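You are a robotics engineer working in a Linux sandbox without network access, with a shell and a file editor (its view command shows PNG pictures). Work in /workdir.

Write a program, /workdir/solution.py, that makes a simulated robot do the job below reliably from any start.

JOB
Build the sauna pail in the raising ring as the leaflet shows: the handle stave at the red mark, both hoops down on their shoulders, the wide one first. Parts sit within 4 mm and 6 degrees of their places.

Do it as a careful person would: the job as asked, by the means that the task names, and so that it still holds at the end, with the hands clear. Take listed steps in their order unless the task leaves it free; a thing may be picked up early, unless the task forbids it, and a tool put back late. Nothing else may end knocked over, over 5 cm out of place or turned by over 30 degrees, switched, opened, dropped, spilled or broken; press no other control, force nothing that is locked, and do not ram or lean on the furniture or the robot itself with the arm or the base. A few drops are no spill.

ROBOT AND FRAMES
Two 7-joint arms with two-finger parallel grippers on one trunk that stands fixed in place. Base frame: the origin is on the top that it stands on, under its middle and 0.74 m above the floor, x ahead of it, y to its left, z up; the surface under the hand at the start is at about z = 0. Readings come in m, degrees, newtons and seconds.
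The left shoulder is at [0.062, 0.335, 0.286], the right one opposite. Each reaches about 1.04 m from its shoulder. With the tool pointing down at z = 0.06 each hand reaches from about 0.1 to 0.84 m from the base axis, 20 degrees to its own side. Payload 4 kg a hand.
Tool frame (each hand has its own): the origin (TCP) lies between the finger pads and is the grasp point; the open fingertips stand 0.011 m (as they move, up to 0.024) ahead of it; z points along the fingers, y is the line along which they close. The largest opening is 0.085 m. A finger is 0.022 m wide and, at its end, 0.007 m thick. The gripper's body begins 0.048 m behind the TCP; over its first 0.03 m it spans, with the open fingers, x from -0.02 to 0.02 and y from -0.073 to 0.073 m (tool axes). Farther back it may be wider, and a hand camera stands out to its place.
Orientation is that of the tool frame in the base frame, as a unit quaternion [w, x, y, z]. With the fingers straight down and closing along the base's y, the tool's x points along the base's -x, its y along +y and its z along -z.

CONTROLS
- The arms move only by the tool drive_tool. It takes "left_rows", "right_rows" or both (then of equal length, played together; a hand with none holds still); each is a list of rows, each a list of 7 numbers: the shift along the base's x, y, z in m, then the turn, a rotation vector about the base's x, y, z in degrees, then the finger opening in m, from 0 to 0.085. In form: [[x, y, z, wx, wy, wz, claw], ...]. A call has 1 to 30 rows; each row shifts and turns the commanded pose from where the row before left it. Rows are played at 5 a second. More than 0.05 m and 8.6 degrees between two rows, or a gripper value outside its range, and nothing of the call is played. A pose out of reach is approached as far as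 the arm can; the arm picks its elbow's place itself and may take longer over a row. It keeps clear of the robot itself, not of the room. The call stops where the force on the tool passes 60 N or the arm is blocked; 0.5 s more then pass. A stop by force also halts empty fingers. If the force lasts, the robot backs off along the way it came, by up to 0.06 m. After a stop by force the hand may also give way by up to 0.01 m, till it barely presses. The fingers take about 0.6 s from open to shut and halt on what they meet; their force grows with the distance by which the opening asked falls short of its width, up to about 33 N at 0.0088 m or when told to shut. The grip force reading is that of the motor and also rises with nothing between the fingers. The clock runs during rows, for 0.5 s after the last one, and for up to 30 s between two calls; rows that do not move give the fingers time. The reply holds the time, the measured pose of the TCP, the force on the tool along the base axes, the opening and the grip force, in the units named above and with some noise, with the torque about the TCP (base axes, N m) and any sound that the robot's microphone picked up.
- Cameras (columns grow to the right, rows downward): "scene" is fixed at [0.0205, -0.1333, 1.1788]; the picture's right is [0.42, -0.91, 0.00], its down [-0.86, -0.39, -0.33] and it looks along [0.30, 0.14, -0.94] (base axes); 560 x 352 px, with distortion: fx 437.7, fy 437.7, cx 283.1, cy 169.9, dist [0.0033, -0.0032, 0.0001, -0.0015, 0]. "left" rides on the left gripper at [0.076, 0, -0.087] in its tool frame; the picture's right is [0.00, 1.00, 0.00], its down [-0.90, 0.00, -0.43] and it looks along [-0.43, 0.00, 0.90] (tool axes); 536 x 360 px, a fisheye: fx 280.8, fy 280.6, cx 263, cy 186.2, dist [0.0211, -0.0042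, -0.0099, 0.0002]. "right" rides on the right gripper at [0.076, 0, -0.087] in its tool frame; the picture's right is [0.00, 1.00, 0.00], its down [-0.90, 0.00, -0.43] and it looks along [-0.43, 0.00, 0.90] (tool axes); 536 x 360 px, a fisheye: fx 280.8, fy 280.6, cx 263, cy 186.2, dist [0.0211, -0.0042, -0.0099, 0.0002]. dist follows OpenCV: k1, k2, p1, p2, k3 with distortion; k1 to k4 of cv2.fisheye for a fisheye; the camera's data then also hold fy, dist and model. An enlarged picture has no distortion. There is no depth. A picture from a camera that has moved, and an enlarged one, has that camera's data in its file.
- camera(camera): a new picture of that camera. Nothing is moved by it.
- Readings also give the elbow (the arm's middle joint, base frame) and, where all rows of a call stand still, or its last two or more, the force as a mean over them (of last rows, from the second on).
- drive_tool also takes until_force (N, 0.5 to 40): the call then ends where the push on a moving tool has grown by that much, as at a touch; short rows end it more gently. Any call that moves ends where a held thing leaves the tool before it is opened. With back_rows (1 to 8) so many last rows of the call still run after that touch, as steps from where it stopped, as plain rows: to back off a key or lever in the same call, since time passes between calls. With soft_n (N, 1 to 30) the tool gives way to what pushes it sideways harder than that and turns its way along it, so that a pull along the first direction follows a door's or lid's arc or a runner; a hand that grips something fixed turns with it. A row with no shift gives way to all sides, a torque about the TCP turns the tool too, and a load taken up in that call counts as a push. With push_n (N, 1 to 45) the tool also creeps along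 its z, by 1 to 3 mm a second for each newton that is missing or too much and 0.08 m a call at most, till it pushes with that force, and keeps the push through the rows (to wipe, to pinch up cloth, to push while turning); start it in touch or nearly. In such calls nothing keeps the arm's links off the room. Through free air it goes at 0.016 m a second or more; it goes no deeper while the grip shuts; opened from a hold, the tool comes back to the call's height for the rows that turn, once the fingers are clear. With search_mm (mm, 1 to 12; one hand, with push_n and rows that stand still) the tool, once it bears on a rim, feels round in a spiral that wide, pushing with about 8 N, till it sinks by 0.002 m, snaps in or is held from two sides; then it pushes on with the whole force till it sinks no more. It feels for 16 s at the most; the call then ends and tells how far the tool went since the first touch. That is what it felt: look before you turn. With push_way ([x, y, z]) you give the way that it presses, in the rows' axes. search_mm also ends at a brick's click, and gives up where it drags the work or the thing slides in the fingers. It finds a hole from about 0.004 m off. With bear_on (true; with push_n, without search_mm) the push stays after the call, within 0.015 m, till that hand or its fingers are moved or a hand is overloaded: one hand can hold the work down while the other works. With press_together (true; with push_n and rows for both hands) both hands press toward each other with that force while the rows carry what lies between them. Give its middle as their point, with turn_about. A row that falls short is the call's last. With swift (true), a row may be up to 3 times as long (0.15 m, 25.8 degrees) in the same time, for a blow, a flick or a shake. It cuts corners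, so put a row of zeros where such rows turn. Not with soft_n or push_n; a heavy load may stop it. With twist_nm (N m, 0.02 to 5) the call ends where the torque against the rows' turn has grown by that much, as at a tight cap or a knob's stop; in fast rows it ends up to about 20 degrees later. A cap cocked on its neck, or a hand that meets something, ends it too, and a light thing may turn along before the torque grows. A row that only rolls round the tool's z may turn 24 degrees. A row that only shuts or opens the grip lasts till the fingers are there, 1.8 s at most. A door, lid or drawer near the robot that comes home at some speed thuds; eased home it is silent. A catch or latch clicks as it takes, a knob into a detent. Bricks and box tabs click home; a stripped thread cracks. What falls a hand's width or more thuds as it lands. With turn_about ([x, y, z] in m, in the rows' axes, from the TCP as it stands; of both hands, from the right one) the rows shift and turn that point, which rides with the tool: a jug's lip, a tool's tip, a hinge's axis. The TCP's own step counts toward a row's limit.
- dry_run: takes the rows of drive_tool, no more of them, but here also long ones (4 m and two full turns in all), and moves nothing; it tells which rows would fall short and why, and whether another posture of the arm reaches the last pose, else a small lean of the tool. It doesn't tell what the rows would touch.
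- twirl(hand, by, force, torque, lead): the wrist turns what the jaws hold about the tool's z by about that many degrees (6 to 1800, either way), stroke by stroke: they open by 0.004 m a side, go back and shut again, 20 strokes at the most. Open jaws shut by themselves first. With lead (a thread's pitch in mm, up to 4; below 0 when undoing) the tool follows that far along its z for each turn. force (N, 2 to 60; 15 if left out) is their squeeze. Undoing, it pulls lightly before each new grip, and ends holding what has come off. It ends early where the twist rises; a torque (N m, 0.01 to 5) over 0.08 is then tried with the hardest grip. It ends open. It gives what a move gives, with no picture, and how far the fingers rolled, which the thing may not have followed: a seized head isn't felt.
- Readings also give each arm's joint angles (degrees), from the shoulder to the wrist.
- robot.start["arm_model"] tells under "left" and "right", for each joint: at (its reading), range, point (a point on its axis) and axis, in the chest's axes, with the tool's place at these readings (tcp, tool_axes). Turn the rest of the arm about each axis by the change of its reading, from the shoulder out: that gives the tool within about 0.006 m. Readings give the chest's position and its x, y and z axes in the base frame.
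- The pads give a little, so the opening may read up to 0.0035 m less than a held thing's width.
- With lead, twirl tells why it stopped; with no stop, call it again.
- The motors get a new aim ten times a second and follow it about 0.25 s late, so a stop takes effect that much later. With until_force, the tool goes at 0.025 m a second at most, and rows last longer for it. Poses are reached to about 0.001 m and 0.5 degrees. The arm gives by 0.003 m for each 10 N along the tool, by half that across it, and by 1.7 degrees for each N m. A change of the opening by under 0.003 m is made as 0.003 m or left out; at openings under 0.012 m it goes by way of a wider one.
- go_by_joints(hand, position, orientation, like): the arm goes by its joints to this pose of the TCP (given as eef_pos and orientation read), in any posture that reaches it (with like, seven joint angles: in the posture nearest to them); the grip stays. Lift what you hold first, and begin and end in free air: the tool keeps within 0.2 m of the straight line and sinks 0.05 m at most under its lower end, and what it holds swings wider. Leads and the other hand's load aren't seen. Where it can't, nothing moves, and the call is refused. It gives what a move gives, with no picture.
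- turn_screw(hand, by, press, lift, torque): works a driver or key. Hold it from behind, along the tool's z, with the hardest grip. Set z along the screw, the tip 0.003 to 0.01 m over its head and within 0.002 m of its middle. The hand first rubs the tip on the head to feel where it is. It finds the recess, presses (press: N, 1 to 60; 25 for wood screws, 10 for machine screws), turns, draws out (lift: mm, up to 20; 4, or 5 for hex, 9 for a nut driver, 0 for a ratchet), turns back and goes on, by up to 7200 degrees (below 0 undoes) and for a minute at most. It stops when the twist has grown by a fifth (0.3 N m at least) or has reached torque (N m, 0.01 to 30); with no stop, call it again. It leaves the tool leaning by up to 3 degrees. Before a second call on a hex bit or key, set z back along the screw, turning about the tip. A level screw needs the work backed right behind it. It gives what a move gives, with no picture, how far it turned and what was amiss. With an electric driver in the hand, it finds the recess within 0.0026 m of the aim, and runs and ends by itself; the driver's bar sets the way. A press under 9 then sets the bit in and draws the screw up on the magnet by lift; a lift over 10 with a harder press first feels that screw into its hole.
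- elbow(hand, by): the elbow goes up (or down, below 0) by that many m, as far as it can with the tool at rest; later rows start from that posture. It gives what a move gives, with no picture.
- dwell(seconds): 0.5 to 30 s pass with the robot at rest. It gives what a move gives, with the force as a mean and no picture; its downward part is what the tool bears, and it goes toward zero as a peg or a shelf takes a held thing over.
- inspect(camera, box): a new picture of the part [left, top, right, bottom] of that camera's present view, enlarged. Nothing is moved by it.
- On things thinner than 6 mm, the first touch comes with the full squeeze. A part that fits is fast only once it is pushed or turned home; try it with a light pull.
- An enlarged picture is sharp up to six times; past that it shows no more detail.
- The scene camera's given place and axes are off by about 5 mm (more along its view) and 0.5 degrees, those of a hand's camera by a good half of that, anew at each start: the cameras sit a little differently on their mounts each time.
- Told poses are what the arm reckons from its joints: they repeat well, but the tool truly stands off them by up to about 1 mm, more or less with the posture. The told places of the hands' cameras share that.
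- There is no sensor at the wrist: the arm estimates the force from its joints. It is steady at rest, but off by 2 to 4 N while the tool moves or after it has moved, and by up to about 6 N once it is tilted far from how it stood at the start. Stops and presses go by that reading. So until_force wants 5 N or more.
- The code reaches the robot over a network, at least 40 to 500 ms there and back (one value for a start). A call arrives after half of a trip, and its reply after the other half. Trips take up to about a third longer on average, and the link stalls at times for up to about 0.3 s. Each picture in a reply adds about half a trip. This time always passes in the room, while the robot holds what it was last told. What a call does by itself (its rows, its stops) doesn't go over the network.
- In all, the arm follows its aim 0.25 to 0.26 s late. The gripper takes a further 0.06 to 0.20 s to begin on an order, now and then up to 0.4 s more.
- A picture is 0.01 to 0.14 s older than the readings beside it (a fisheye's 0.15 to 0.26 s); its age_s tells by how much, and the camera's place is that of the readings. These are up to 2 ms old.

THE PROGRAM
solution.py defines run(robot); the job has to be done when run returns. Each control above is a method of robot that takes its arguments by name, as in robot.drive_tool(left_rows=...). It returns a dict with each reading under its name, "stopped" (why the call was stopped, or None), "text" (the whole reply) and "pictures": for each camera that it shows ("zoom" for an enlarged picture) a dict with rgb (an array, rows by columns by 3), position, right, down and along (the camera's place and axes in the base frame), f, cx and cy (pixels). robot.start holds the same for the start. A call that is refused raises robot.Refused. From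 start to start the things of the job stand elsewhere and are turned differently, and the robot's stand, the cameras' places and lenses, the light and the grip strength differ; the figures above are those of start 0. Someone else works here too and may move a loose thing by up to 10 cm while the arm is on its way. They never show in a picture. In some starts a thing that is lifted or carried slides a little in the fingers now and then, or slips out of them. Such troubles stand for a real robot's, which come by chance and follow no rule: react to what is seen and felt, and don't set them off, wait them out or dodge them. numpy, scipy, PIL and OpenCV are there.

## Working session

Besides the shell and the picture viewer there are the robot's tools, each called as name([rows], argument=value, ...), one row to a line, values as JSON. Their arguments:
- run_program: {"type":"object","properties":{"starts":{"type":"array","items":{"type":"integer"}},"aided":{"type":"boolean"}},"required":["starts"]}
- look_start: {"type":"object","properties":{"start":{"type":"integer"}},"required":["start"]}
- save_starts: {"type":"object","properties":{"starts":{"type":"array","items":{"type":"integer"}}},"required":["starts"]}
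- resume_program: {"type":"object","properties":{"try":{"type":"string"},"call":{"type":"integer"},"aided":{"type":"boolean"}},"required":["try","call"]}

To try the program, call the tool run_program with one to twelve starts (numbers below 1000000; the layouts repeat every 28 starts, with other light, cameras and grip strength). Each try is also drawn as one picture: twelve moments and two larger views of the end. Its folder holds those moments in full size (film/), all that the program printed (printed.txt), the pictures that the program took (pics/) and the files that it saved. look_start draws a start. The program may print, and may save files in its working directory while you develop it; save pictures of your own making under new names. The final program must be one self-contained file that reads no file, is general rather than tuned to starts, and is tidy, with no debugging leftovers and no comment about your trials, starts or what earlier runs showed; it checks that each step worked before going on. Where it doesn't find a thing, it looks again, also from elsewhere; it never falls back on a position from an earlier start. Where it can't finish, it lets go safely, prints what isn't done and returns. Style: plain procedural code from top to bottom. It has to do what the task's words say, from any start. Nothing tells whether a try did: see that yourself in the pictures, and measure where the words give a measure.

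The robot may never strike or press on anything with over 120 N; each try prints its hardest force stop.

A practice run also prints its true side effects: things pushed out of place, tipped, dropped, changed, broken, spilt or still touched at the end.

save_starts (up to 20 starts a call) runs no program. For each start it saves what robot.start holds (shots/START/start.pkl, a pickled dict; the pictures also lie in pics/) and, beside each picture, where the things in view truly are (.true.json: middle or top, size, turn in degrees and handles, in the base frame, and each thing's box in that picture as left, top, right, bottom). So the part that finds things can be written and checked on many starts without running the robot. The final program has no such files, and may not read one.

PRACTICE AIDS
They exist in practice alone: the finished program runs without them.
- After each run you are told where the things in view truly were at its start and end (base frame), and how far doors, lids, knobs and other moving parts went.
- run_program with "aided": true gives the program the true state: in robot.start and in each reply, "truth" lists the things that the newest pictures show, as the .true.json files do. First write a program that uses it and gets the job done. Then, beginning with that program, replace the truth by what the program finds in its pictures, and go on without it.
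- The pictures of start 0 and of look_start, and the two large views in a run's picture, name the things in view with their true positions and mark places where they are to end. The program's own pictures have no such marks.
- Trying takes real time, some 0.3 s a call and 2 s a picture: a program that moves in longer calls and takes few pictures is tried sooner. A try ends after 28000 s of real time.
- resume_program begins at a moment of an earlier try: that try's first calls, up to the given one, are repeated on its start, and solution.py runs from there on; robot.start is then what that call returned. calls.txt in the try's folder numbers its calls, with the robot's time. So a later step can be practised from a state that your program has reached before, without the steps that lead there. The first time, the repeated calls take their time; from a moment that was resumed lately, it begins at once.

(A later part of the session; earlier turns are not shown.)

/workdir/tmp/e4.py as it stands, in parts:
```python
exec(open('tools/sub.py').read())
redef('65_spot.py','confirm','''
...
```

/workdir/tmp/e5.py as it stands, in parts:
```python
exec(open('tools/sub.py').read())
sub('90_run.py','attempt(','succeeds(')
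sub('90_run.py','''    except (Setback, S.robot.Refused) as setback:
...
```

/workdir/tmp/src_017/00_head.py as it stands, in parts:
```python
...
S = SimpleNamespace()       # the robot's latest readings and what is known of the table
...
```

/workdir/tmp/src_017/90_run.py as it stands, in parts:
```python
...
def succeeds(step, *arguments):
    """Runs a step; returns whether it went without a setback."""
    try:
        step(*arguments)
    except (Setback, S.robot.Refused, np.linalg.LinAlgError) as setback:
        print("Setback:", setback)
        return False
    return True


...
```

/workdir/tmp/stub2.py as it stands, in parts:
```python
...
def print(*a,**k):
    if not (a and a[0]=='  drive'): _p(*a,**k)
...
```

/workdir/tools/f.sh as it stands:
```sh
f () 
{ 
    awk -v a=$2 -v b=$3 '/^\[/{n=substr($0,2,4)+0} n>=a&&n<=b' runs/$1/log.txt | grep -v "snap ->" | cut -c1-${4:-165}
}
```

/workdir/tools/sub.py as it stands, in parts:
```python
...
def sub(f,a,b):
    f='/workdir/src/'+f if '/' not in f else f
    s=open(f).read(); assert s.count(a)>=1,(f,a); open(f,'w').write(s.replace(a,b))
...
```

View /workdir/runs/017_start149/film.png

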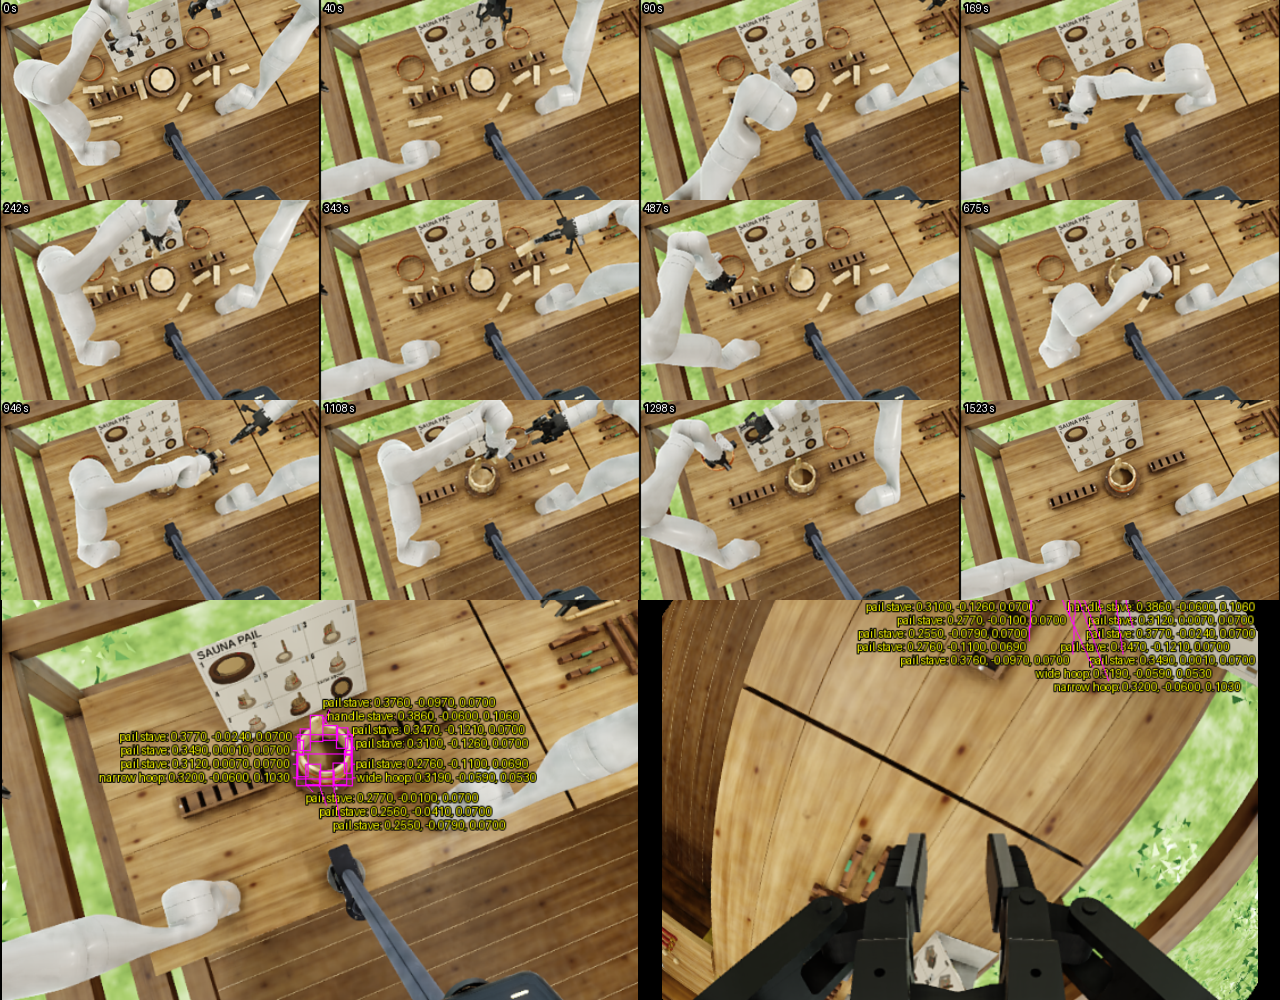

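```bash
cd /workdir; for s in 140 142 143 147 150 151; do echo "== $s"; grep -n "SETBACK" runs/017_start$s/log.txt | cut -c1-150 | head -8; done; grep -l SOUND runs/017_*/log.txt; grep -h SOUND runs/017_*/log.txt | cut -c1-200
```

```text
== 140
232:[ 233  704.8]   !!SETBACK in study a stave is not where it was seen
== 142
276:[ 267  766.0]   !!SETBACK in seat no free way for the left arm
== 143
413:[ 412 1249.7]   !!SETBACK in study a stave is not where it was seen
454:[ 443 1394.2]   !!SETBACK in take the right hand did not lift its part
== 147
329:[ 322  955.9]   !!SETBACK in take the right hand did not lift its part
== 150
398:[ 394 1121.5]   !!SETBACK in take the left hand did not lift its part
== 151
383:[ 370 1085.3]   !!SETBACK in take the right hand did not lift its part
```

```bash
cd /workdir; . tools/f.sh; f 017_start143 430 470 150; echo; f 017_start147 308 345 150
```

```text
[ 432 1331.1] survey -> 
      <stave [ 0.15  -0.342  0.007] z-0.02> 0.71 
      <part [0.549 0.257 0.012] z1.00> 0.00 
      <part [ 0.498 -0.382  0.007] z1.00> 0.00 
      <part [ 0.335  0.231 -0.   ] z1.00> 0.42 
      <part [ 0.336 -0.35  -0.   ] z1.00> 0.37  (22.1s)
[ 432 1331.1] CHECKPOINT seated 10 hoops 0
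[ 432 1331.1] next_stave -> [<stave [ 0.15  -0.342  0.007] z-0.02>,<plan right open 0.061 cost 4.9 >] (1.1s)
[ 432 1331.1] study right <stave [ 0.15  -0.342  0.007] z-0.02>
[ 436 1364.7] study -> <stave [ 0.151 -0.342  0.007] z-0.02> 0.76  (2.4s)
[ 436 1364.7] take <stave [ 0.151 -0.342  0.007] z-0.02> <plan right open 0.061 cost 5.3 > [pic,pic]
[ 438 1375.7]   drive r [0. 0. 0.] [0. 0. 0.] claw 0.061  F [2.1, 2.2, 0.9] w 0.0608 
[ 440 1376.9]   drive r [   0.2   -0.1 -125.3] [ 0.1 -0.1  0.3] claw 0.061 {'until_force': 15} F [0.9, 1.0, 1.7] w 0.0608 
[ 441 1383.5]   drive r [ -1.5 -24.2 -25.4] [ 0.2 -0.2 -0.3] claw 0.061 {'until_force': 15} F [1.1, 2.8, 1.1] w 0.0608 
[ 442 1385.9]   drive r [0. 0. 0.] [0. 0. 0.] claw 0.0  F [1.2, 2.3, 1.9] w 0.0 
[ 443 1387.7]   drive r [  0.    0.  141.6] [0. 0. 0.] claw 0.0 {'until_force': 25} F [-0.1, 2.3, -1.4] w 0.0 
[ 443 1394.2]   !!SETBACK in take the right hand did not lift its part
[ 443 1394.2] free_hands
[ 444 1394.2]   drive r [0. 0. 0.] [0. 0. 0.] claw 0.0  F [-0.3, 2.5, -1.2] w 0.0 
[ 445 1395.4]   drive r [0. 0. 0.] [0. 0. 0.] claw 0.026  F [-0.3, 2.3, -1.3] w 0.026 
[ 445 1397.0] check_pail
[ 452 1416.8]   stands -> True  (0.0s)
[ 452 1416.8]   stands -> True  (0.0s)
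[ 452 1416.8]   stands -> True  (0.0s)
[ 452 1416.8]   stands -> True  (0.0s)
[ 452 1416.8]   stands -> True  (0.0s)
[ 452 1416.8]   stands -> True  (0.0s)
[ 452 1416.8]   stands -> True  (0.0s)
[ 452 1416.8]   stands -> True  (0.0s)
[ 452 1416.8]   stands -> True  (0.0s)
[ 452 1416.8]   stands -> True  (0.0s)
[ 452 1416.8] survey
[ 466 1464.0] survey -> 
      <stave [ 0.18  -0.354  0.007] z-0.02> 0.57 
      <part [0.55  0.258 0.011] z1.00> 0.00 
      <part [ 0.499 -0.382  0.007] z1.00> 0.00 
      <part [ 0.335  0.231 -0.   ] z1.00> 0.42 
      <part [ 0.336 -0.35  -0.   ] z1.00> 0.37  (29.7s)
[ 466 1464.0] CHECKPOINT seated 10 hoops 0
[ 466 1464.0] next_stave -> [<stave [ 0.18  -0.354  0.007] z-0.02>,<plan left open 0.060 cost 4.6 >] (1.1s)
[ 466 1464.0] study left <stave [ 0.18  -0.354  0.007] z-0.02>

[ 308  909.3]   drive r [ 0.  0. 50.] [0. 0. 0.] claw 0.026  F [-0.2, 0.3, 0.9] w 0.0264 
[ 310  910.5]   stands -> True  (0.0s)
[ 310  910.5] CHECKPOINT seated 8 hoops 0
[ 310  910.5] next_stave -> [<stave [ 0.264 -0.384  0.007] z-0.03>,<plan right open 0.053 cost 3.5 >] (1.5s)
[ 310  910.5] study right <stave [ 0.264 -0.384  0.007] z-0.03>
[ 315  936.0] study -> <stave [ 0.264 -0.383  0.007] z-0.02> 0.84  (2.4s)
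[ 315  936.0] take <stave [ 0.264 -0.383  0.007] z-0.02> <plan right open 0.061 cost 3.0 > [pic,pic]
[ 317  943.5]   drive r [0. 0. 0.] [0. 0. 0.] claw 0.061  F [0.9, 1.2, 2.5] w 0.0612 
[ 319  944.9]   drive r [   0.3   -0.6 -118.3] [-0.1  0.1  0.1] claw 0.061 {'until_force': 15} F [0.1, 1.1, 2.5] w 0.0612 
[ 320  950.8]   drive r [  5.6  15.6 -31.7] [-0.1  0.   0.1] claw 0.061 {'until_force': 15} F [0.9, 0.4, 3.3] w 0.0612 
[ 321  953.0]   drive r [0. 0. 0.] [0. 0. 0.] claw 0.0  F [-0.6, -0.5, 6.5] w 0.0399 
[ 322  954.6]   drive r [  0.    0.  139.8] [0. 0. 0.] claw 0.0 {'until_force': 25} F [-0.9, 1.1, 2.5] w 0.0 stopped in row 5 (right hand): the held t
[ 322  955.9]   !!SETBACK in take the right hand did not lift its part
[ 322  955.9] free_hands
[ 323  955.9]   drive r [0. 0. 0.] [0. 0. 0.] claw 0.0  F [-0.9, 1.1, 2.3] w 0.0 
[ 324  956.9]   drive r [0. 0. 0.] [0. 0. 0.] claw 0.026  F [-0.9, 1.2, 2.3] w 0.0261 
[ 325  958.1]   drive r [  0.    0.  119.2] [0. 0. 0.] claw 0.026 {'until_force': 25} F [-0.2, 1.9, 2.1] w 0.0261 
[ 325  963.5] check_pail
[ 332  984.0]   stands -> True  (0.0s)
[ 332  984.0]   stands -> True  (0.0s)
[ 332  984.0]   stands -> True  (0.0s)
[ 332  984.0]   stands -> True  (0.0s)
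[ 332  984.0]   stands -> True  (0.0s)
[ 332  984.0]   stands -> True  (0.0s)
[ 332  984.0]   stands -> True  (0.0s)
[ 332  984.0]   stands -> True  (0.0s)
[ 332  984.0] survey
```

```bash
cd /workdir; . tools/f.sh; f 017_start150 382 412 150; echo; f 017_start151 358 385 150; echo; f 017_start142 255 290 150
```

```text
[ 382 1083.5]   stands -> True  (0.0s)
[ 382 1083.5] CHECKPOINT seated 10 hoops 0
[ 382 1083.5] next_stave -> [<stave [ 0.267 -0.225  0.007] z-0.02>,<plan left open 0.043 cost 8.4 >] (1.3s)
[ 382 1083.5] study left <stave [ 0.267 -0.225  0.007] z-0.02>
[ 387 1101.8] study -> <stave [ 0.268 -0.226  0.007] z-0.02> 0.76  (2.9s)
[ 387 1101.8] take <stave [ 0.268 -0.226  0.007] z-0.02> <plan left open 0.045 cost 7.1 > [pic,pic]
[ 389 1107.7]   drive l [0. 0. 0.] [0. 0. 0.] claw 0.045  F [-2.3, 1.2, -1.4] w 0.0457 
[ 391 1109.0]   drive l [  -0.3    0.4 -115.5] [-0.2 -0.1 -0.2] claw 0.045 {'until_force': 15} F [-1.7, 0.5, -1.5] w 0.0457 
[ 392 1114.8]   drive l [  1.1   0.3 -35.1] [ 0.3 -0.2  0.3] claw 0.045 {'until_force': 15} F [-2.0, 2.1, -1.3] w 0.0457 
[ 393 1117.0]   drive l [0. 0. 0.] [0. 0. 0.] claw 0.0  F [-2.0, 2.1, -1.2] w 0.04 
[ 394 1118.7]   drive l [  0.    0.  141.4] [0. 0. 0.] claw 0.0 {'until_force': 25} F [-3.2, 0.8, -2.5] w 0.0133 stopped in row 13 (left hand): the he
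[ 394 1121.5]   !!SETBACK in take the left hand did not lift its part
[ 394 1121.5] free_hands
[ 395 1121.5]   drive l [0. 0. 0.] [0. 0. 0.] claw 0.0  F [-3.2, 0.7, -2.5] w 0.0 
[ 396 1122.5]   drive l [0. 0. 0.] [0. 0. 0.] claw 0.026  F [-3.2, 0.7, -2.5] w 0.0259 
[ 397 1123.8]   drive l [ 0.   0.  80.4] [0. 0. 0.] claw 0.026 {'until_force': 25} F [-2.3, 0.8, -1.7] w 0.0259 
[ 397 1127.8] check_pail
[ 404 1158.7]   stands -> False  (0.1s)
[ 404 1158.7]   stands -> True  (0.0s)
[ 404 1158.7]   stands -> True  (0.0s)
[ 404 1158.7]   stands -> True  (0.0s)
[ 404 1158.7]   stands -> True  (0.0s)
[ 404 1158.7]   stands -> True  (0.0s)
[ 404 1158.7]   stands -> True  (0.0s)
[ 404 1158.7]   stands -> True  (0.0s)
[ 404 1158.7]   stands -> True  (0.0s)
[ 404 1158.7]   stands -> True  (0.0s)
[ 410 1174.5]   stands -> True  (0.1s)
[ 410 1174.5] survey

[ 363 1066.6] study -> <stave [ 0.167 -0.318  0.007] z-0.02> 0.72  (2.6s)
[ 363 1066.6] take <stave [ 0.167 -0.318  0.007] z-0.02> <plan right open 0.061 cost 4.0 > [pic,pic]
[ 365 1072.8]   drive r [0. 0. 0.] [0. 0. 0.] claw 0.061  F [1.5, -0.7, 0.4] w 0.0615 
[ 367 1074.2]   drive r [  -0.3   -0.5 -118.6] [ 0.1 -0.1 -0. ] claw 0.061 {'until_force': 15} F [0.6, 0.0, 0.6] w 0.0615 
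[ 368 1080.0]   drive r [ -7.4  15.4 -31.6] [-0.4 -0.2 -0. ] claw 0.061 {'until_force': 15} F [-0.1, -0.6, 0.6] w 0.0615 
[ 369 1082.3]   drive r [0. 0. 0.] [0. 0. 0.] claw 0.0  F [-0.3, -0.4, 0.6] w 0.042 
[ 370 1084.2]   drive r [  0.   0. 141.] [0. 0. 0.] claw 0.0 {'until_force': 25} F [1.4, -1.7, 0.4] w 0.0 stopped in row 4 (right hand): the held thin
[ 370 1085.3]   !!SETBACK in take the right hand did not lift its part
[ 370 1085.3] free_hands
[ 371 1085.3]   drive r [0. 0. 0.] [0. 0. 0.] claw 0.0  F [1.4, -1.8, 0.3] w 0.0 
[ 372 1086.2]   drive r [0. 0. 0.] [0. 0. 0.] claw 0.026  F [1.3, -1.7, 0.4] w 0.026 
[ 373 1087.6]   drive r [  0.    0.  123.4] [0. 0. 0.] claw 0.026 {'until_force': 25} F [0.4, -1.7, 0.8] w 0.026 
[ 373 1093.2] check_pail
[ 379 1109.1]   stands -> True  (0.1s)
[ 379 1109.1]   stands -> True  (0.0s)
[ 379 1109.1]   stands -> True  (0.0s)
[ 379 1109.1]   stands -> True  (0.0s)
[ 379 1109.1]   stands -> True  (0.0s)
[ 379 1109.1]   stands -> True  (0.0s)
[ 379 1109.1]   stands -> True  (0.0s)
[ 379 1109.1]   stands -> True  (0.0s)
[ 379 1109.1]   stands -> True  (0.0s)
[ 379 1109.1]   stands -> True  (0.0s)
[ 379 1109.1] survey

[ 257  735.4]   drive l [0. 0. 0.] [0. 0. 0.] claw 0.036  F [-1.0, -1.9, -0.2] w 0.0364 
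[ 260  745.5]   check_grip right [pic,pic] array
[ 260  745.5]   check_grip -> 1.2 mm 0.2 deg  (0.1s)
[ 261  745.5]   drive l [ -4.6 -19.8 -34.9] [-0.2  0.1 -0.3] claw 0.036 {'until_force': 15} F [1.8, 0.2, -0.1] w 0.0364 
[ 262  749.1]   drive l [ -4.2 -18.7 -34.4] [-0.2 -0.   0.2] claw 0.036 {'until_force': 10} F [0.4, 0.6, 0.2] w 0.0364 
[ 263  751.3]   drive l [0. 0. 0.] [0. 0. 0.] claw 0.0  F [0.0, -0.1, 0.7] w 0.0097 
[ 264  752.8]   drive r [0. 0. 0.] [0. 0. 0.] claw 0.061  F [2.4, -0.7, -4.3] w 0.0612 
[ 265  754.2]   drive r [ -8.2 -60.9  33.6] [0. 0. 0.] claw 0.061 {'until_force': 20} F [3.5, 0.6, -5.0] w 0.0612 
[ 265  757.7] seat left
[ 267  766.0]   !!SETBACK in seat no free way for the left arm
[ 267  766.0] free_hands
[ 268  766.0]   drive l [0. 0. 0.] [0. 0. 0.] claw 0.0  F [0.2, 0.8, 0.2] w 0.0097 
[ 268  767.9]   put_down left
[ 270  772.9]     drive l [  -0.2   -0.1 -150. ] [ 0.1 -0.2  0. ] claw 0.0 {'until_force': 7} F [0.8, -0.1, 0.5] w 0.0097 
[ 271  779.6]     drive l [0. 0. 0.] [0. 0. 0.] claw 0.0277  F [0.9, -0.2, -0.2] w 0.0274 
[ 272  780.8]     drive l [-0.4 27.4 29.2] [0. 0. 0.] claw 0.0277 {'until_force': 20} F [1.0, -0.1, 0.5] w 0.0274 
[ 273  783.3]     drive l [ 0.   0.  48.8] [0. 0. 0.] claw 0.0277 {'until_force': 25} F [0.1, 0.6, -0.9] w 0.0274 
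[ 273  786.0] check_pail
[ 278  802.2]   stands -> True  (0.0s)
[ 278  802.2]   stands -> True  (0.0s)
[ 278  802.2]   stands -> True  (0.0s)
[ 278  802.2]   stands -> True  (0.0s)
[ 278  802.2]   stands -> True  (0.0s)
[ 278  802.2]   stands -> True  (0.0s)
[ 278  802.2]   stands -> False  (0.1s)
[ 284  818.3]   stands -> False  (0.1s)
[ 290  843.0]   stands -> False  (0.1s)
[ 290  843.0]   find_askew <stave [0.256 0.121 0.07 ] z1.00> [pic,pic,pic,pic]
[ 290  843.0]   find_askew -> False 0.21  (3.6s)
[ 290  843.0] survey
```

```bash
cd /workdir; python3 - <<'E'
exec(open('tools/sub.py').read())
sub('90_run.py','except (Setback, S.robot.Refused, np.linalg.LinAlgError) as setback:','except (Setback, S.robot.Refused, ValueError) as setback:')
import numpy as np; print(issubclass(np.linalg.LinAlgError, ValueError), np.__version__)
E
sed -n 60,140p tools/dev.py; cat tools/traces.py; tools/mk.sh dev; rm -rf tmp/src_018; cp -r src tmp/src_018
```

```text
True 2.3.5
    if isinstance(x, (float, np.floating)): return "%.4f" % x
    return str(x)[:40]

def traced(name, after=None, quiet=False):
    inner = globals().get(name)
    if inner is None: return
    def outer(*a, **k):
        if not quiet: log(name, *map(brief, a))
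        D.depth += 1; t0 = time.process_time()
        try:
            r = inner(*a, **k)
        except Setback as e:
            if not getattr(e, "told", 0): e.told = 1; log("!!SETBACK in", name, e)
            raise
        finally:
            D.depth -= 1
        if after: log(name, "->", after(r, *a), "(%.1fs)" % (time.process_time() - t0))
        return r
    globals()[name] = outer

def checkpoint():
    if not D.offline:
        state = {k: v for k, v in vars(S).items() if k not in ("robot", "ring_pics")}
        pickle.dump((state, D.start), open("ck_%d.pkl" % D.n, "wb")); pickle.dump(D.calls, open("calls.pkl", "wb"))
    log("CHECKPOINT seated", len(S.seated), "hoops", S.hoops_on)

def world(*a):
    return "\n" + "\n".join("      %s %.2f %s" % (brief(p), getattr(p, "share", 0), true_off(p.pose, p.shape)) for p in S.loose + S.hoops[S.hoops_on:] + list(S.racks.values()) if p.pose is not None)

exec(open("/workdir/tools/traces.py").read()) if os.path.exists("/workdir/tools/traces.py") else print("no traces")
_run = run

def run(robot):
    D.out = open(os.devnull if D.offline else "log.txt", "w") if D.out is None else D.out
    D.truth = robot.start.get("truth")
    try:
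        if RESUME:
            state, D.start = pickle.load(open(RESUME, "rb")); vars(S).update(state)
            D.n = int(RESUME.split("_")[-1][:-4]); S.robot = Spy(robot, D.start); D.calls.append(("resume", RESUME, slim(robot.start)))
            note(robot.start); resumed()
        else:
            D.start = slim(robot.start); D.start["pictures"] = {k: dict(v, rgb=np.zeros(v["rgb"].shape[:2] + (0,))) for k, v in robot.start["pictures"].items()}
            D.calls.append(("start", None, D.start)); _run(Spy(robot, robot.start))
    except Enough:
        pass
    except Exception:
        log(traceback.format_exc()); print(traceback.format_exc()[-600:])
        if D.offline: raise
    finally:
        if not D.offline: pickle.dump(D.calls, open("calls.pkl", "wb"))
    print("seated", len(S.seated), "hoops", S.hoops_on, "setbacks", S.stalls, "clock", S.reply["clock"], "calls", D.n)
LIMIT = 12
CLOCK = 4500
class Enough(BaseException): pass
for _n in "take drag take_hoop slip_over hand_over seat put_down free_hands find_ring press_hoop check_pail".split(): traced(_n)
traced("survey", world)
traced("calibrate", lambda r, *a: "%.2f mm %s" % (r * 1000, S.ring[:2, 3]))
traced("study", lambda r, hand, s: brief(s) + " %.2f " % s.share + true_off(s.pose, s.shape))
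traced("next_stave", lambda r: brief(r), True)
traced("plan_handover", lambda r, *a: r is not None, True)
traced("fit", lambda r, pics, shape, *a: "%.2f %s" % (r[1], true_off(r[0], shape)), True) if 0 else None
traced("check_grip", lambda r, hand, *a: "%.1f mm %.1f deg " % (r[0] * 1000, r[1]) + true_off(S.tool[hand] @ S.held[hand].grip, S.held[hand].shape))
traced("stands", lambda r, s, *a: "%s %s" % (r, true_off(s.pose, s.shape)), True)
traced("find_askew", lambda r, s, *a: "%s %.2f %s" % (r, s.share, true_off(s.pose, s.shape)))
traced("snap", lambda r, hand, *a: hand, True)
_add_stave = add_stave
def add_stave():
    checkpoint()
    if len(S.seated) >= LIMIT: raise Enough()
    _add_stave()
def resumed():
    S.missed = getattr(S, "missed", []); S.ring_pics = [0]; S.stock_taken = True; S.stalls = 0; upgrade(); build(); withdraw()
def upgrade():
    S.begun = getattr(S, "begun", len(S.seated))
    for shape, handle in ((S.plain, False), (S.handle, True)): vars(shape).update(vars(stave_shape(handle)))
_add_hoop = add_hoop
def add_hoop():
    checkpoint(); _add_hoop()
traced("find_on_pail", lambda r, hoop, *a: ("None " if r is None else "z %.4f tilt %.0f " % (r[2, 3], np.degrees(np.arccos(r[2, 2])))) + str([(t["name"], t["centre"], t.get("tilt")) for t in D.truth or [] if "hoop" in t["name"]]))
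2315 lines
```

run_program(starts=[152,153,42,43,44,45,46,47,48,49,50,52])

```text
start 152: the program ran to its end; ended at 1746 s after 623 calls; force stops 0; side effects: none; picture: runs/018_start152/film.png
truly, at the start (base frame, m): handle stave middle [0.387, 0.638, 0.005], turned -165.0 degrees; pail stave middle [0.361, 0.568, 0.03], turned 88.0 degrees; pail stave middle [0.165, 0.432, 0.006], turned -90.0 degrees; pail stave middle [0.208, 0.286, 0.006], turned 176.0 degrees; pail stave middle [0.335, 0.358, 0.066], turned 90.0 degrees; pail stave middle [0.471, 0.282, 0.007], turned 26.0 degrees; pail stave middle [0.27, -0.007, 0.007], turned -13.0 degrees; pail stave middle [0.282, -0.135, 0.025], turned 175.0 degrees; pail stave middle [0.117, -0.124, 0.007], turned -91.0 degrees; pail stave middle [0.335, -0.193, 0.066], turned -90.0 degrees; pail stave middle [0.2, -0.298, 0.006], turned 38.0 degrees; wide hoop middle [0.527, 0.462, 0.011], turned -79.0 degrees; narrow hoop middle [0.517, -0.185, 0.007], turned -86.0 degrees; leaflet middle [0.649, 0.14, 0.133], turned -90.0 degrees
truly, at the end (base frame, m): handle stave middle [0.386, 0.14, 0.106], turned 0.0 degrees; pail stave middle [0.31, 0.074, 0.07], turned -98.0 degrees; pail stave middle [0.348, 0.079, 0.07], turned -66.0 degrees; pail stave middle [0.277, 0.191, 0.07], turned 130.0 degrees; pail stave middle [0.311, 0.206, 0.07], turned 98.0 degrees; pail stave middle [0.275, 0.091, 0.07], turned -131.0 degrees; pail stave middle [0.377, 0.176, 0.07], turned 33.0 degrees; pail stave middle [0.256, 0.16, 0.07], turned 162.0 degrees; pail stave middle [0.377, 0.104, 0.07], turned -33.0 degrees; pail stave middle [0.348, 0.201, 0.07], turned 65.0 degrees; pail stave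 middle [0.255, 0.123, 0.07], turned -164.0 degrees; wide hoop middle [0.32, 0.139, 0.053], turned -21.0 degrees; narrow hoop middle [0.32, 0.139, 0.103], turned -47.0 degrees
Setback: the left hand did not lift its part
The pail is built.
seated 11 hoops 2 setbacks 0 clock 1745.6 calls 623

start 153: the program ran to its end; ended at 2842 s after 952 calls; force stops 0; side effects: none; picture: runs/018_start153/film.png
truly, at the start (base frame, m): handle stave middle [0.239, 0.559, 0.033], turned 176.0 degrees; pail stave middle [0.028, 0.483, 0.007], turned 45.0 degrees; pail stave middle [0.235, 0.5, 0.066], turned 90.0 degrees; pail stave middle [0.235, 0.454, 0.066], turned 90.0 degrees; pail stave middle [0.141, 0.44, 0.007], turned 178.0 degrees; pail stave middle [0.208, 0.317, 0.006], turned -173.0 degrees; pail stave middle [0.308, 0.016, 0.007], turned -86.0 degrees; pail stave middle [0.095, -0.057, 0.007], turned 140.0 degrees; pail stave middle [0.235, -0.097, 0.066], turned -90.0 degrees; pail stave middle [0.168, -0.163, 0.007], turned -125.0 degrees; pail stave middle [0.359, -0.207, 0.006], turned -176.0 degrees; wide hoop middle [0.374, 0.537, 0.011], turned -82.0 degrees; narrow hoop middle [0.38, -0.11, 0.007], turned -90.0 degrees; leaflet middle [0.549, 0.19, 0.133], turned -90.0 degrees
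truly, at the end (base frame, m): handle stave middle [0.286, 0.19, 0.106], turned 0.0 degrees; pail stave middle [0.156, 0.172, 0.07], turned -164.0 degrees; pail stave middle [0.211, 0.256, 0.07], turned 98.0 degrees; pail stave middle [0.248, 0.25, 0.07], turned 65.0 degrees; pail stave middle [0.155, 0.21, 0.07], turned 162.0 degrees; pail stave middle [0.277, 0.154, 0.07], turned -33.0 degrees; pail stave middle [0.176, 0.241, 0.07], turned 130.0 degrees; pail stave middle [0.248, 0.129, 0.07], turned -66.0 degrees; pail stave middle [0.277, 0.226, 0.07], turned 33.0 degrees; pail stave middle [0.176, 0.14, 0.07], turned -131.0 degrees; pail stave middle [0.21, 0.124, 0.07], turned -98.0 degrees; wide hoop middle [0.22, 0.189, 0.053], turned -110.0 degrees; narrow hoop middle [0.22, 0.191, 0.103], turned 66.0 degrees
Setback: the left hand did not lift its part
Setback: the right arm was stopped: stopped (right hand): the held thing left the tool; the commanded pose is now the measured one
The pail is built.
seated 11 hoops 2 setbacks 0 clock 2842.2 calls 952

start 42: the program ran to its end; ended at 1628 s after 539 calls; force stops 0; side effects: none; picture: runs/018_start42/film.png
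truly, at the start (base frame, m): handle stave middle [0.296, 0.476, 0.007], turned -91.0 degrees; pail stave middle [0.248, 0.219, 0.019], turned 165.0 degrees; pail stave middle [0.335, 0.25, 0.066], turned 90.0 degrees; pail stave middle [0.121, 0.045, 0.006], turned 41.0 degrees; pail stave middle [0.237, 0.129, 0.006], turned 161.0 degrees; pail stave middle [0.376, 0.074, 0.007], turned -37.0 degrees; pail stave middle [0.366, -0.192, 0.007], turned -108.0 degrees; pail stave middle [0.238, -0.221, 0.006], turned -103.0 degrees; pail stave middle [0.266, -0.317, 0.006], turned -109.0 degrees; pail stave middle [0.335, -0.393, 0.066], turned -90.0 degrees; pail stave middle [0.392, -0.494, 0.007], turned 151.0 degrees; wide hoop middle [0.493, 0.257, 0.011], turned -75.0 degrees; narrow hoop middle [0.588, -0.416, 0.007], turned -20.0 degrees; leaflet middle [0.649, -0.06, 0.133], turned -90.0 degrees
truly, at the end (base frame, m): handle stave middle [0.386, -0.06, 0.106], turned -1.0 degrees; pail stave middle [0.276, -0.111, 0.07], turned -131.0 degrees; pail stave middle [0.276, -0.009, 0.07], turned 131.0 degrees; pail stave middle [0.31, -0.127, 0.07], turned -98.0 degrees; pail stave middle [0.348, -0.122, 0.07], turned -65.0 degrees; pail stave middle [0.348, 0.001, 0.07], turned 66.0 degrees; pail stave middle [0.377, -0.025, 0.07], turned 33.0 degrees; pail stave middle [0.256, -0.041, 0.07], turned 164.0 degrees; pail stave middle [0.255, -0.078, 0.07], turned -164.0 degrees; pail stave middle [0.31, 0.007, 0.07], turned 98.0 degrees; pail stave middle [0.376, -0.096, 0.07], turned -33.0 degrees; wide hoop middle [0.32, -0.06, 0.053], turned -91.0 degrees; narrow hoop middle [0.32, -0.061, 0.103], turned 34.0 degrees
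The pail is built.
seated 11 hoops 2 setbacks 0 clock 1627.5 calls 539

start 43: the program ran to its end; ended at 1624 s after 541 calls; force stops 0; side effects: none; picture: runs/018_start43/film.png
truly, at the start (base frame, m): handle stave middle [0.302, 0.387, 0.005], turned 3.0 degrees; pail stave middle [0.335, 0.296, 0.066], turned 90.0 degrees; pail stave middle [0.244, 0.27, 0.006], turned -135.0 degrees; pail stave middle [0.335, 0.204, 0.066], turned 90.0 degrees; pail stave middle [0.211, 0.105, 0.007], turned 77.0 degrees; pail stave middle [0.459, 0.03, 0.007], turned -99.0 degrees; pail stave middle [0.194, -0.189, 0.007], turned 116.0 degrees; pail stave middle [0.335, -0.301, 0.066], turned -90.0 degrees; pail stave middle [0.216, -0.319, 0.007], turned 40.0 degrees; pail stave middle [0.335, -0.393, 0.066], turned -90.0 degrees; pail stave middle [0.24, -0.422, 0.007], turned 166.0 degrees; wide hoop middle [0.496, 0.282, 0.011], turned 3.0 degrees; narrow hoop middle [0.502, -0.396, 0.007], turned -104.0 degrees; leaflet middle [0.632, -0.05, 0.133], turned -90.0 degrees
truly, at the end (base frame, m): handle stave middle [0.386, -0.059, 0.106], turned 1.0 degrees; pail stave middle [0.31, 0.007, 0.07], turned 98.0 degrees; pail stave middle [0.31, -0.125, 0.07], turned -98.0 degrees; pail stave middle [0.276, -0.009, 0.07], turned 131.0 degrees; pail stave middle [0.275, -0.11, 0.07], turned -130.0 degrees; pail stave middle [0.376, -0.023, 0.07], turned 34.0 degrees; pail stave middle [0.256, -0.078, 0.07], turned -164.0 degrees; pail stave middle [0.347, 0.001, 0.07], turned 66.0 degrees; pail stave middle [0.348, -0.121, 0.07], turned -66.0 degrees; pail stave middle [0.256, -0.041, 0.07], turned 164.0 degrees; pail stave middle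 [0.377, -0.095, 0.07], turned -32.0 degrees; wide hoop middle [0.32, -0.059, 0.053], turned -35.0 degrees; narrow hoop middle [0.32, -0.061, 0.103], turned -1.0 degrees
Setback: a stave is not where it was seen
The pail is built.
seated 11 hoops 2 setbacks 0 clock 1624.3 calls 541

start 44: the program ran to its end; ended at 1467 s after 504 calls; force stops 0; side effects: none; picture: runs/018_start44/film.png
truly, at the start (base frame, m): handle stave middle [0.502, 0.375, 0.005], turned -151.0 degrees; pail stave middle [0.247, 0.397, 0.007], turned -148.0 degrees; pail stave middle [0.335, 0.25, 0.066], turned 90.0 degrees; pail stave middle [0.191, 0.129, 0.007], turned 94.0 degrees; pail stave middle [0.335, 0.158, 0.066], turned 90.0 degrees; pail stave middle [0.413, 0.126, 0.007], turned -121.0 degrees; pail stave middle [0.42, -0.191, 0.007], turned 119.0 degrees; pail stave middle [0.459, -0.233, 0.007], turned -152.0 degrees; pail stave middle [0.335, -0.347, 0.066], turned -90.0 degrees; pail stave middle [0.335, -0.393, 0.066], turned -90.0 degrees; pail stave middle [0.365, -0.539, 0.007], turned 106.0 degrees; wide hoop middle [0.48, 0.24, 0.011], turned -90.0 degrees; narrow hoop middle [0.504, -0.4, 0.007], turned -78.0 degrees; leaflet middle [0.649, -0.06, 0.133], turned -90.0 degrees
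truly, at the end (base frame, m): handle stave middle [0.386, -0.062, 0.106], turned -1.0 degrees; pail stave middle [0.346, -0.122, 0.07], turned -66.0 degrees; pail stave middle [0.276, -0.009, 0.07], turned 131.0 degrees; pail stave middle [0.309, -0.126, 0.07], turned -99.0 degrees; pail stave middle [0.255, -0.041, 0.07], turned 163.0 degrees; pail stave middle [0.255, -0.078, 0.07], turned -164.0 degrees; pail stave middle [0.377, -0.024, 0.07], turned 33.0 degrees; pail stave middle [0.376, -0.098, 0.07], turned -34.0 degrees; pail stave middle [0.349, 0.001, 0.07], turned 65.0 degrees; pail stave middle [0.311, 0.007, 0.07], turned 98.0 degrees; pail stave middle [0.275, -0.11, 0.07], turned -132.0 degrees; wide hoop middle [0.32, -0.06, 0.053], turned -77.0 degrees; narrow hoop middle [0.32, -0.06, 0.103], turned -6.0 degrees
The pail is built.
seated 11 hoops 2 setbacks 0 clock 1467.2 calls 504

start 45: the program ran to its end; ended at 1829 s after 611 calls; force stops 0; side effects: none; picture: runs/018_start45/film.png
truly, at the start (base frame, m): handle stave middle [0.21, 0.536, 0.005], turned 159.0 degrees; pail stave middle [0.235, 0.446, 0.066], turned 90.0 degrees; pail stave middle [0.16, 0.39, 0.007], turned -72.0 degrees; pail stave middle [0.235, 0.354, 0.066], turned 90.0 degrees; pail stave middle [0.235, 0.308, 0.066], turned 90.0 degrees; pail stave middle [0.165, 0.272, 0.007], turned -149.0 degrees; pail stave middle [0.154, -0.034, 0.007], turned -139.0 degrees; pail stave middle [0.235, -0.151, 0.066], turned -90.0 degrees; pail stave middle [0.235, -0.197, 0.066], turned -90.0 degrees; pail stave middle [0.084, -0.179, 0.007], turned -157.0 degrees; pail stave middle [0.214, -0.381, 0.007], turned 138.0 degrees; wide hoop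 middle [0.425, 0.404, 0.011], turned -7.0 degrees; narrow hoop middle [0.414, -0.217, 0.007], turned -99.0 degrees; leaflet middle [0.525, 0.092, 0.133], turned -90.0 degrees
truly, at the end (base frame, m): handle stave middle [0.286, 0.09, 0.106], turned 1.0 degrees; pail stave middle [0.277, 0.127, 0.07], turned 33.0 degrees; pail stave middle [0.211, 0.025, 0.07], turned -98.0 degrees; pail stave middle [0.211, 0.156, 0.07], turned 98.0 degrees; pail stave middle [0.176, 0.141, 0.07], turned 131.0 degrees; pail stave middle [0.156, 0.072, 0.07], turned -164.0 degrees; pail stave middle [0.156, 0.109, 0.07], turned 163.0 degrees; pail stave middle [0.277, 0.054, 0.07], turned -33.0 degrees; pail stave middle [0.248, 0.151, 0.07], turned 65.0 degrees; pail stave middle [0.175, 0.04, 0.07], turned -131.0 degrees; pail stave middle [0.249, 0.029, 0.07], turned -66.0 degrees; wide hoop middle [0.22, 0.091, 0.053], turned -113.0 degrees; narrow hoop middle [0.221, 0.09, 0.103], turned -114.0 degrees
Setback: a stave is not where it was seen
The pail is built.
seated 11 hoops 2 setbacks 0 clock 1828.5 calls 611

start 46: the program ran to its end; ended at 1632 s after 535 calls; force stops 0; side effects: none; picture: runs/018_start46/film.png
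truly, at the start (base frame, m): handle stave middle [0.397, 0.413, 0.005], turned 145.0 degrees; pail stave middle [0.247, 0.277, 0.006], turned -134.0 degrees; pail stave middle [0.335, 0.25, 0.066], turned 90.0 degrees; pail stave middle [0.267, 0.198, 0.007], turned 37.0 degrees; pail stave middle [0.475, 0.071, 0.007], turned -134.0 degrees; pail stave middle [0.239, 0.078, 0.007], turned 8.0 degrees; pail stave middle [0.443, -0.23, 0.007], turned 169.0 degrees; pail stave middle [0.404, -0.366, 0.021], turned 8.0 degrees; pail stave middle [0.336, -0.343, 0.066], turned -90.0 degrees; pail stave middle [0.24, -0.449, 0.007], turned 34.0 degrees; pail stave middle [0.351, -0.544, 0.007], turned 95.0 degrees; wide hoop middle [0.503, 0.217, 0.011], turned -95.0 degrees; narrow hoop middle [0.527, -0.458, 0.007], turned 104.0 degrees; leaflet middle [0.629, -0.099, 0.133], turned -90.0 degrees
truly, at the end (base frame, m): handle stave middle [0.386, -0.06, 0.106], turned 0.0 degrees; pail stave middle [0.255, -0.078, 0.07], turned -164.0 degrees; pail stave middle [0.348, 0.001, 0.07], turned 65.0 degrees; pail stave middle [0.376, -0.096, 0.07], turned -33.0 degrees; pail stave middle [0.276, -0.111, 0.07], turned -131.0 degrees; pail stave middle [0.377, -0.024, 0.07], turned 33.0 degrees; pail stave middle [0.31, -0.126, 0.07], turned -98.0 degrees; pail stave middle [0.311, 0.007, 0.07], turned 98.0 degrees; pail stave middle [0.276, -0.009, 0.07], turned 130.0 degrees; pail stave middle [0.348, -0.121, 0.07], turned -65.0 degrees; pail stave middle [0.256, -0.04, 0.07], turned 163.0 degrees; wide hoop middle [0.319, -0.059, 0.053], turned -147.0 degrees; narrow hoop middle [0.319, -0.061, 0.103], turned 171.0 degrees
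The pail is built.
seated 11 hoops 2 setbacks 0 clock 1632.1 calls 535

start 47: the program ran to its end; ended at 1906 s after 592 calls; force stops 0; side effects: none; picture: runs/018_start47/film.png
truly, at the start (base frame, m): handle stave middle [0.278, 0.515, 0.005], turned 161.0 degrees; pail stave middle [0.21, 0.471, 0.02], turned 152.0 degrees; pail stave middle [0.335, 0.35, 0.066], turned 90.0 degrees; pail stave middle [0.158, 0.234, 0.007], turned -110.0 degrees; pail stave middle [0.335, 0.258, 0.066], turned 90.0 degrees; pail stave middle [0.261, 0.201, 0.007], turned -84.0 degrees; pail stave middle [0.303, -0.106, 0.007], turned 155.0 degrees; pail stave middle [0.11, -0.175, 0.007], turned -9.0 degrees; pail stave middle [0.335, -0.247, 0.066], turned -90.0 degrees; pail stave middle [0.335, -0.289, 0.065], turned -90.0 degrees; pail stave middle [0.336, -0.385, 0.024], turned -92.0 degrees; wide hoop middle [0.563, 0.372, 0.011], turned -91.0 degrees; narrow hoop middle [0.502, -0.339, 0.007], turned 21.0 degrees; leaflet middle [0.609, 0.037, 0.133], turned -88.0 degrees
truly, at the end (base frame, m): handle stave middle [0.386, 0.041, 0.106], turned 0.0 degrees; pail stave middle [0.376, 0.004, 0.07], turned -33.0 degrees; pail stave middle [0.348, 0.101, 0.07], turned 65.0 degrees; pail stave middle [0.348, -0.021, 0.07], turned -65.0 degrees; pail stave middle [0.311, 0.106, 0.07], turned 98.0 degrees; pail stave middle [0.256, 0.022, 0.07], turned -164.0 degrees; pail stave middle [0.377, 0.076, 0.07], turned 33.0 degrees; pail stave middle [0.31, -0.026, 0.07], turned -98.0 degrees; pail stave middle [0.256, 0.06, 0.07], turned 164.0 degrees; pail stave middle [0.277, 0.091, 0.07], turned 130.0 degrees; pail stave middle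 [0.276, -0.01, 0.07], turned -131.0 degrees; wide hoop middle [0.32, 0.041, 0.053], turned -164.0 degrees; narrow hoop middle [0.32, 0.04, 0.103], turned 124.0 degrees
Setback: the left hand did not lift its part
The pail is built.
seated 11 hoops 2 setbacks 0 clock 1906.3 calls 592

start 48: the program ran to its end; ended at 1906 s after 588 calls; force stops 0; side effects: none; picture: runs/018_start48/film.png
truly, at the start (base frame, m): handle stave middle [0.452, 0.378, 0.016], turned -29.0 degrees; pail stave middle [0.335, 0.296, 0.066], turned 90.0 degrees; pail stave middle [0.215, 0.201, 0.007], turned 52.0 degrees; pail stave middle [0.335, 0.204, 0.066], turned 90.0 degrees; pail stave middle [0.275, 0.209, 0.006], turned -94.0 degrees; pail stave middle [0.29, 0.067, 0.007], turned 150.0 degrees; pail stave middle [0.332, -0.214, 0.007], turned 133.0 degrees; pail stave middle [0.214, -0.242, 0.007], turned 175.0 degrees; pail stave middle [0.335, -0.347, 0.066], turned -90.0 degrees; pail stave middle [0.213, -0.289, 0.015], turned -32.0 degrees; pail stave middle [0.249, -0.504, 0.007], turned -57.0 degrees; wide hoop middle [0.537, 0.265, 0.011], turned -84.0 degrees; narrow hoop middle [0.542, -0.403, 0.007], turned -115.0 degrees; leaflet middle [0.649, -0.06, 0.133], turned -90.0 degrees
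truly, at the end (base frame, m): handle stave middle [0.386, -0.06, 0.106], turned 0.0 degrees; pail stave middle [0.256, -0.04, 0.07], turned 164.0 degrees; pail stave middle [0.347, -0.12, 0.07], turned -66.0 degrees; pail stave middle [0.277, -0.009, 0.07], turned 131.0 degrees; pail stave middle [0.377, -0.096, 0.07], turned -33.0 degrees; pail stave middle [0.377, -0.024, 0.07], turned 33.0 degrees; pail stave middle [0.348, 0.001, 0.07], turned 65.0 degrees; pail stave middle [0.31, -0.126, 0.07], turned -98.0 degrees; pail stave middle [0.311, 0.006, 0.07], turned 98.0 degrees; pail stave middle [0.256, -0.078, 0.07], turned -164.0 degrees; pail stave middle [0.275, -0.11, 0.07], turned -131.0 degrees; wide hoop middle [0.321, -0.061, 0.053], turned -84.0 degrees; narrow hoop middle [0.32, -0.061, 0.103], turned 4.0 degrees
Setback: a stave is not where it was seen
The pail is built.
seated 11 hoops 2 setbacks 0 clock 1905.5 calls 588

start 49: the program ran to its end; ended at 1427 s after 495 calls; force stops 0; side effects: none; picture: runs/018_start49/film.png
truly, at the start (base frame, m): handle stave middle [0.341, 0.609, 0.017], turned -41.0 degrees; pail stave middle [0.285, 0.546, 0.066], turned 90.0 degrees; pail stave middle [0.192, 0.517, 0.007], turned -32.0 degrees; pail stave middle [0.219, 0.376, 0.022], turned -180.0 degrees; pail stave middle [0.285, 0.408, 0.066], turned 90.0 degrees; pail stave middle [0.416, 0.343, 0.007], turned 149.0 degrees; pail stave middle [0.233, 0.059, 0.007], turned -57.0 degrees; pail stave middle [0.237, -0.013, 0.026], turned -8.0 degrees; pail stave middle [0.285, -0.097, 0.066], turned -90.0 degrees; pail stave middle [0.285, -0.143, 0.066], turned -90.0 degrees; pail stave middle [0.285, -0.189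, 0.066], turned -90.0 degrees; wide hoop middle [0.42, 0.514, 0.011], turned -91.0 degrees; narrow hoop middle [0.535, -0.141, 0.007], turned -30.0 degrees; leaflet middle [0.599, 0.19, 0.133], turned -90.0 degrees
truly, at the end (base frame, m): handle stave middle [0.336, 0.19, 0.106], turned 0.0 degrees; pail stave middle [0.299, 0.251, 0.07], turned 65.0 degrees; pail stave middle [0.26, 0.125, 0.07], turned -98.0 degrees; pail stave middle [0.225, 0.14, 0.07], turned -131.0 degrees; pail stave middle [0.205, 0.172, 0.07], turned -164.0 degrees; pail stave middle [0.327, 0.154, 0.07], turned -33.0 degrees; pail stave middle [0.327, 0.226, 0.07], turned 33.0 degrees; pail stave middle [0.298, 0.13, 0.07], turned -65.0 degrees; pail stave middle [0.206, 0.21, 0.07], turned 163.0 degrees; pail stave middle [0.262, 0.256, 0.07], turned 97.0 degrees; pail stave middle [0.227, 0.242, 0.07], turned 129.0 degrees; wide hoop middle [0.27, 0.189, 0.053], turned -91.0 degrees; narrow hoop middle [0.27, 0.19, 0.103], turned 38.0 degrees
The pail is built.
seated 11 hoops 2 setbacks 0 clock 1426.7 calls 495

start 50: the program ran to its end; ended at 2001 s after 623 calls; force stops 0; side effects: none; picture: runs/018_start50/film.png
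truly, at the start (base frame, m): handle stave middle [0.271, 0.45, 0.005], turned -132.0 degrees; pail stave middle [0.285, 0.346, 0.066], turned 90.0 degrees; pail stave middle [0.285, 0.297, 0.066], turned 90.0 degrees; pail stave middle [0.325, 0.278, 0.029], turned 3.0 degrees; pail stave middle [0.285, 0.208, 0.066], turned 90.0 degrees; pail stave middle [0.396, 0.137, 0.007], turned 168.0 degrees; pail stave middle [0.098, -0.151, 0.007], turned 41.0 degrees; pail stave middle [0.285, -0.251, 0.066], turned -90.0 degrees; pail stave middle [0.233, -0.199, 0.058], turned 133.0 degrees; pail stave middle [0.261, -0.385, 0.032], turned 171.0 degrees; pail stave middle [0.219, -0.488, 0.007], turned -128.0 degrees; wide hoop middle [0.486, 0.342, 0.011], turned 107.0 degrees; narrow hoop middle [0.412, -0.302, 0.007], turned 86.0 degrees; leaflet middle [0.594, 0.007, 0.133], turned -89.0 degrees
truly, at the end (base frame, m): handle stave middle [0.336, -0.01, 0.106], turned 0.0 degrees; pail stave middle [0.326, 0.027, 0.07], turned 33.0 degrees; pail stave middle [0.298, 0.052, 0.07], turned 66.0 degrees; pail stave middle [0.26, -0.076, 0.07], turned -98.0 degrees; pail stave middle [0.205, 0.009, 0.07], turned 163.0 degrees; pail stave middle [0.205, -0.028, 0.07], turned -164.0 degrees; pail stave middle [0.297, -0.072, 0.07], turned -66.0 degrees; pail stave middle [0.226, 0.041, 0.07], turned 131.0 degrees; pail stave middle [0.261, 0.057, 0.07], turned 98.0 degrees; pail stave middle [0.225, -0.06, 0.07], turned -131.0 degrees; pail stave middle [0.326, -0.047, 0.07], turned -33.0 degrees; wide hoop middle [0.27, -0.009, 0.053], turned 108.0 degrees; narrow hoop middle [0.27, -0.01, 0.103], turned 65.0 degrees
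Setback: the right hand did not get hold of the stave's top
Setback: the left hand did not get hold of the stave's top
The pail is built.
seated 11 hoops 2 setbacks 0 clock 2000.8 calls 623

start 52: the program ran to its end; ended at 1796 s after 548 calls; force stops 0; side effects: none; picture: runs/018_start52/film.png
truly, at the start (base frame, m): handle stave middle [0.308, 0.431, 0.005], turned 11.0 degrees; pail stave middle [0.335, 0.296, 0.066], turned 90.0 degrees; pail stave middle [0.221, 0.351, 0.006], turned -141.0 degrees; pail stave middle [0.335, 0.204, 0.066], turned 90.0 degrees; pail stave middle [0.152, 0.143, 0.007], turned -102.0 degrees; pail stave middle [0.438, 0.109, 0.007], turned 152.0 degrees; pail stave middle [0.428, -0.169, 0.007], turned -158.0 degrees; pail stave middle [0.17, -0.201, 0.006], turned -4.0 degrees; pail stave middle [0.279, -0.316, 0.058], turned 101.0 degrees; pail stave middle [0.176, -0.32, 0.006], turned 18.0 degrees; pail stave middle [0.335, -0.439, 0.066], turned -90.0 degrees; wide hoop middle [0.464, 0.271, 0.011], turned -88.0 degrees; narrow hoop middle [0.482, -0.38, 0.007], turned -106.0 degrees; leaflet middle [0.649, -0.06, 0.133], turned -90.0 degrees
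truly, at the end (base frame, m): handle stave middle [0.386, -0.06, 0.106], turned 0.0 degrees; pail stave middle [0.276, -0.009, 0.07], turned 131.0 degrees; pail stave middle [0.309, -0.125, 0.07], turned -98.0 degrees; pail stave middle [0.31, 0.007, 0.07], turned 98.0 degrees; pail stave middle [0.377, -0.096, 0.07], turned -33.0 degrees; pail stave middle [0.348, -0.121, 0.07], turned -65.0 degrees; pail stave middle [0.376, -0.023, 0.07], turned 33.0 degrees; pail stave middle [0.275, -0.11, 0.07], turned -131.0 degrees; pail stave middle [0.348, 0.001, 0.07], turned 66.0 degrees; pail stave middle [0.255, -0.078, 0.07], turned -164.0 degrees; pail stave middle [0.255, -0.041, 0.07], turned 164.0 degrees; wide hoop middle [0.32, -0.06, 0.053], turned -73.0 degrees; narrow hoop middle [0.32, -0.061, 0.103], turned -66.0 degrees
Setback: the right hand did not lift its part
The pail is built.
seated 11 hoops 2 setbacks 0 clock 1795.8 calls 548
```

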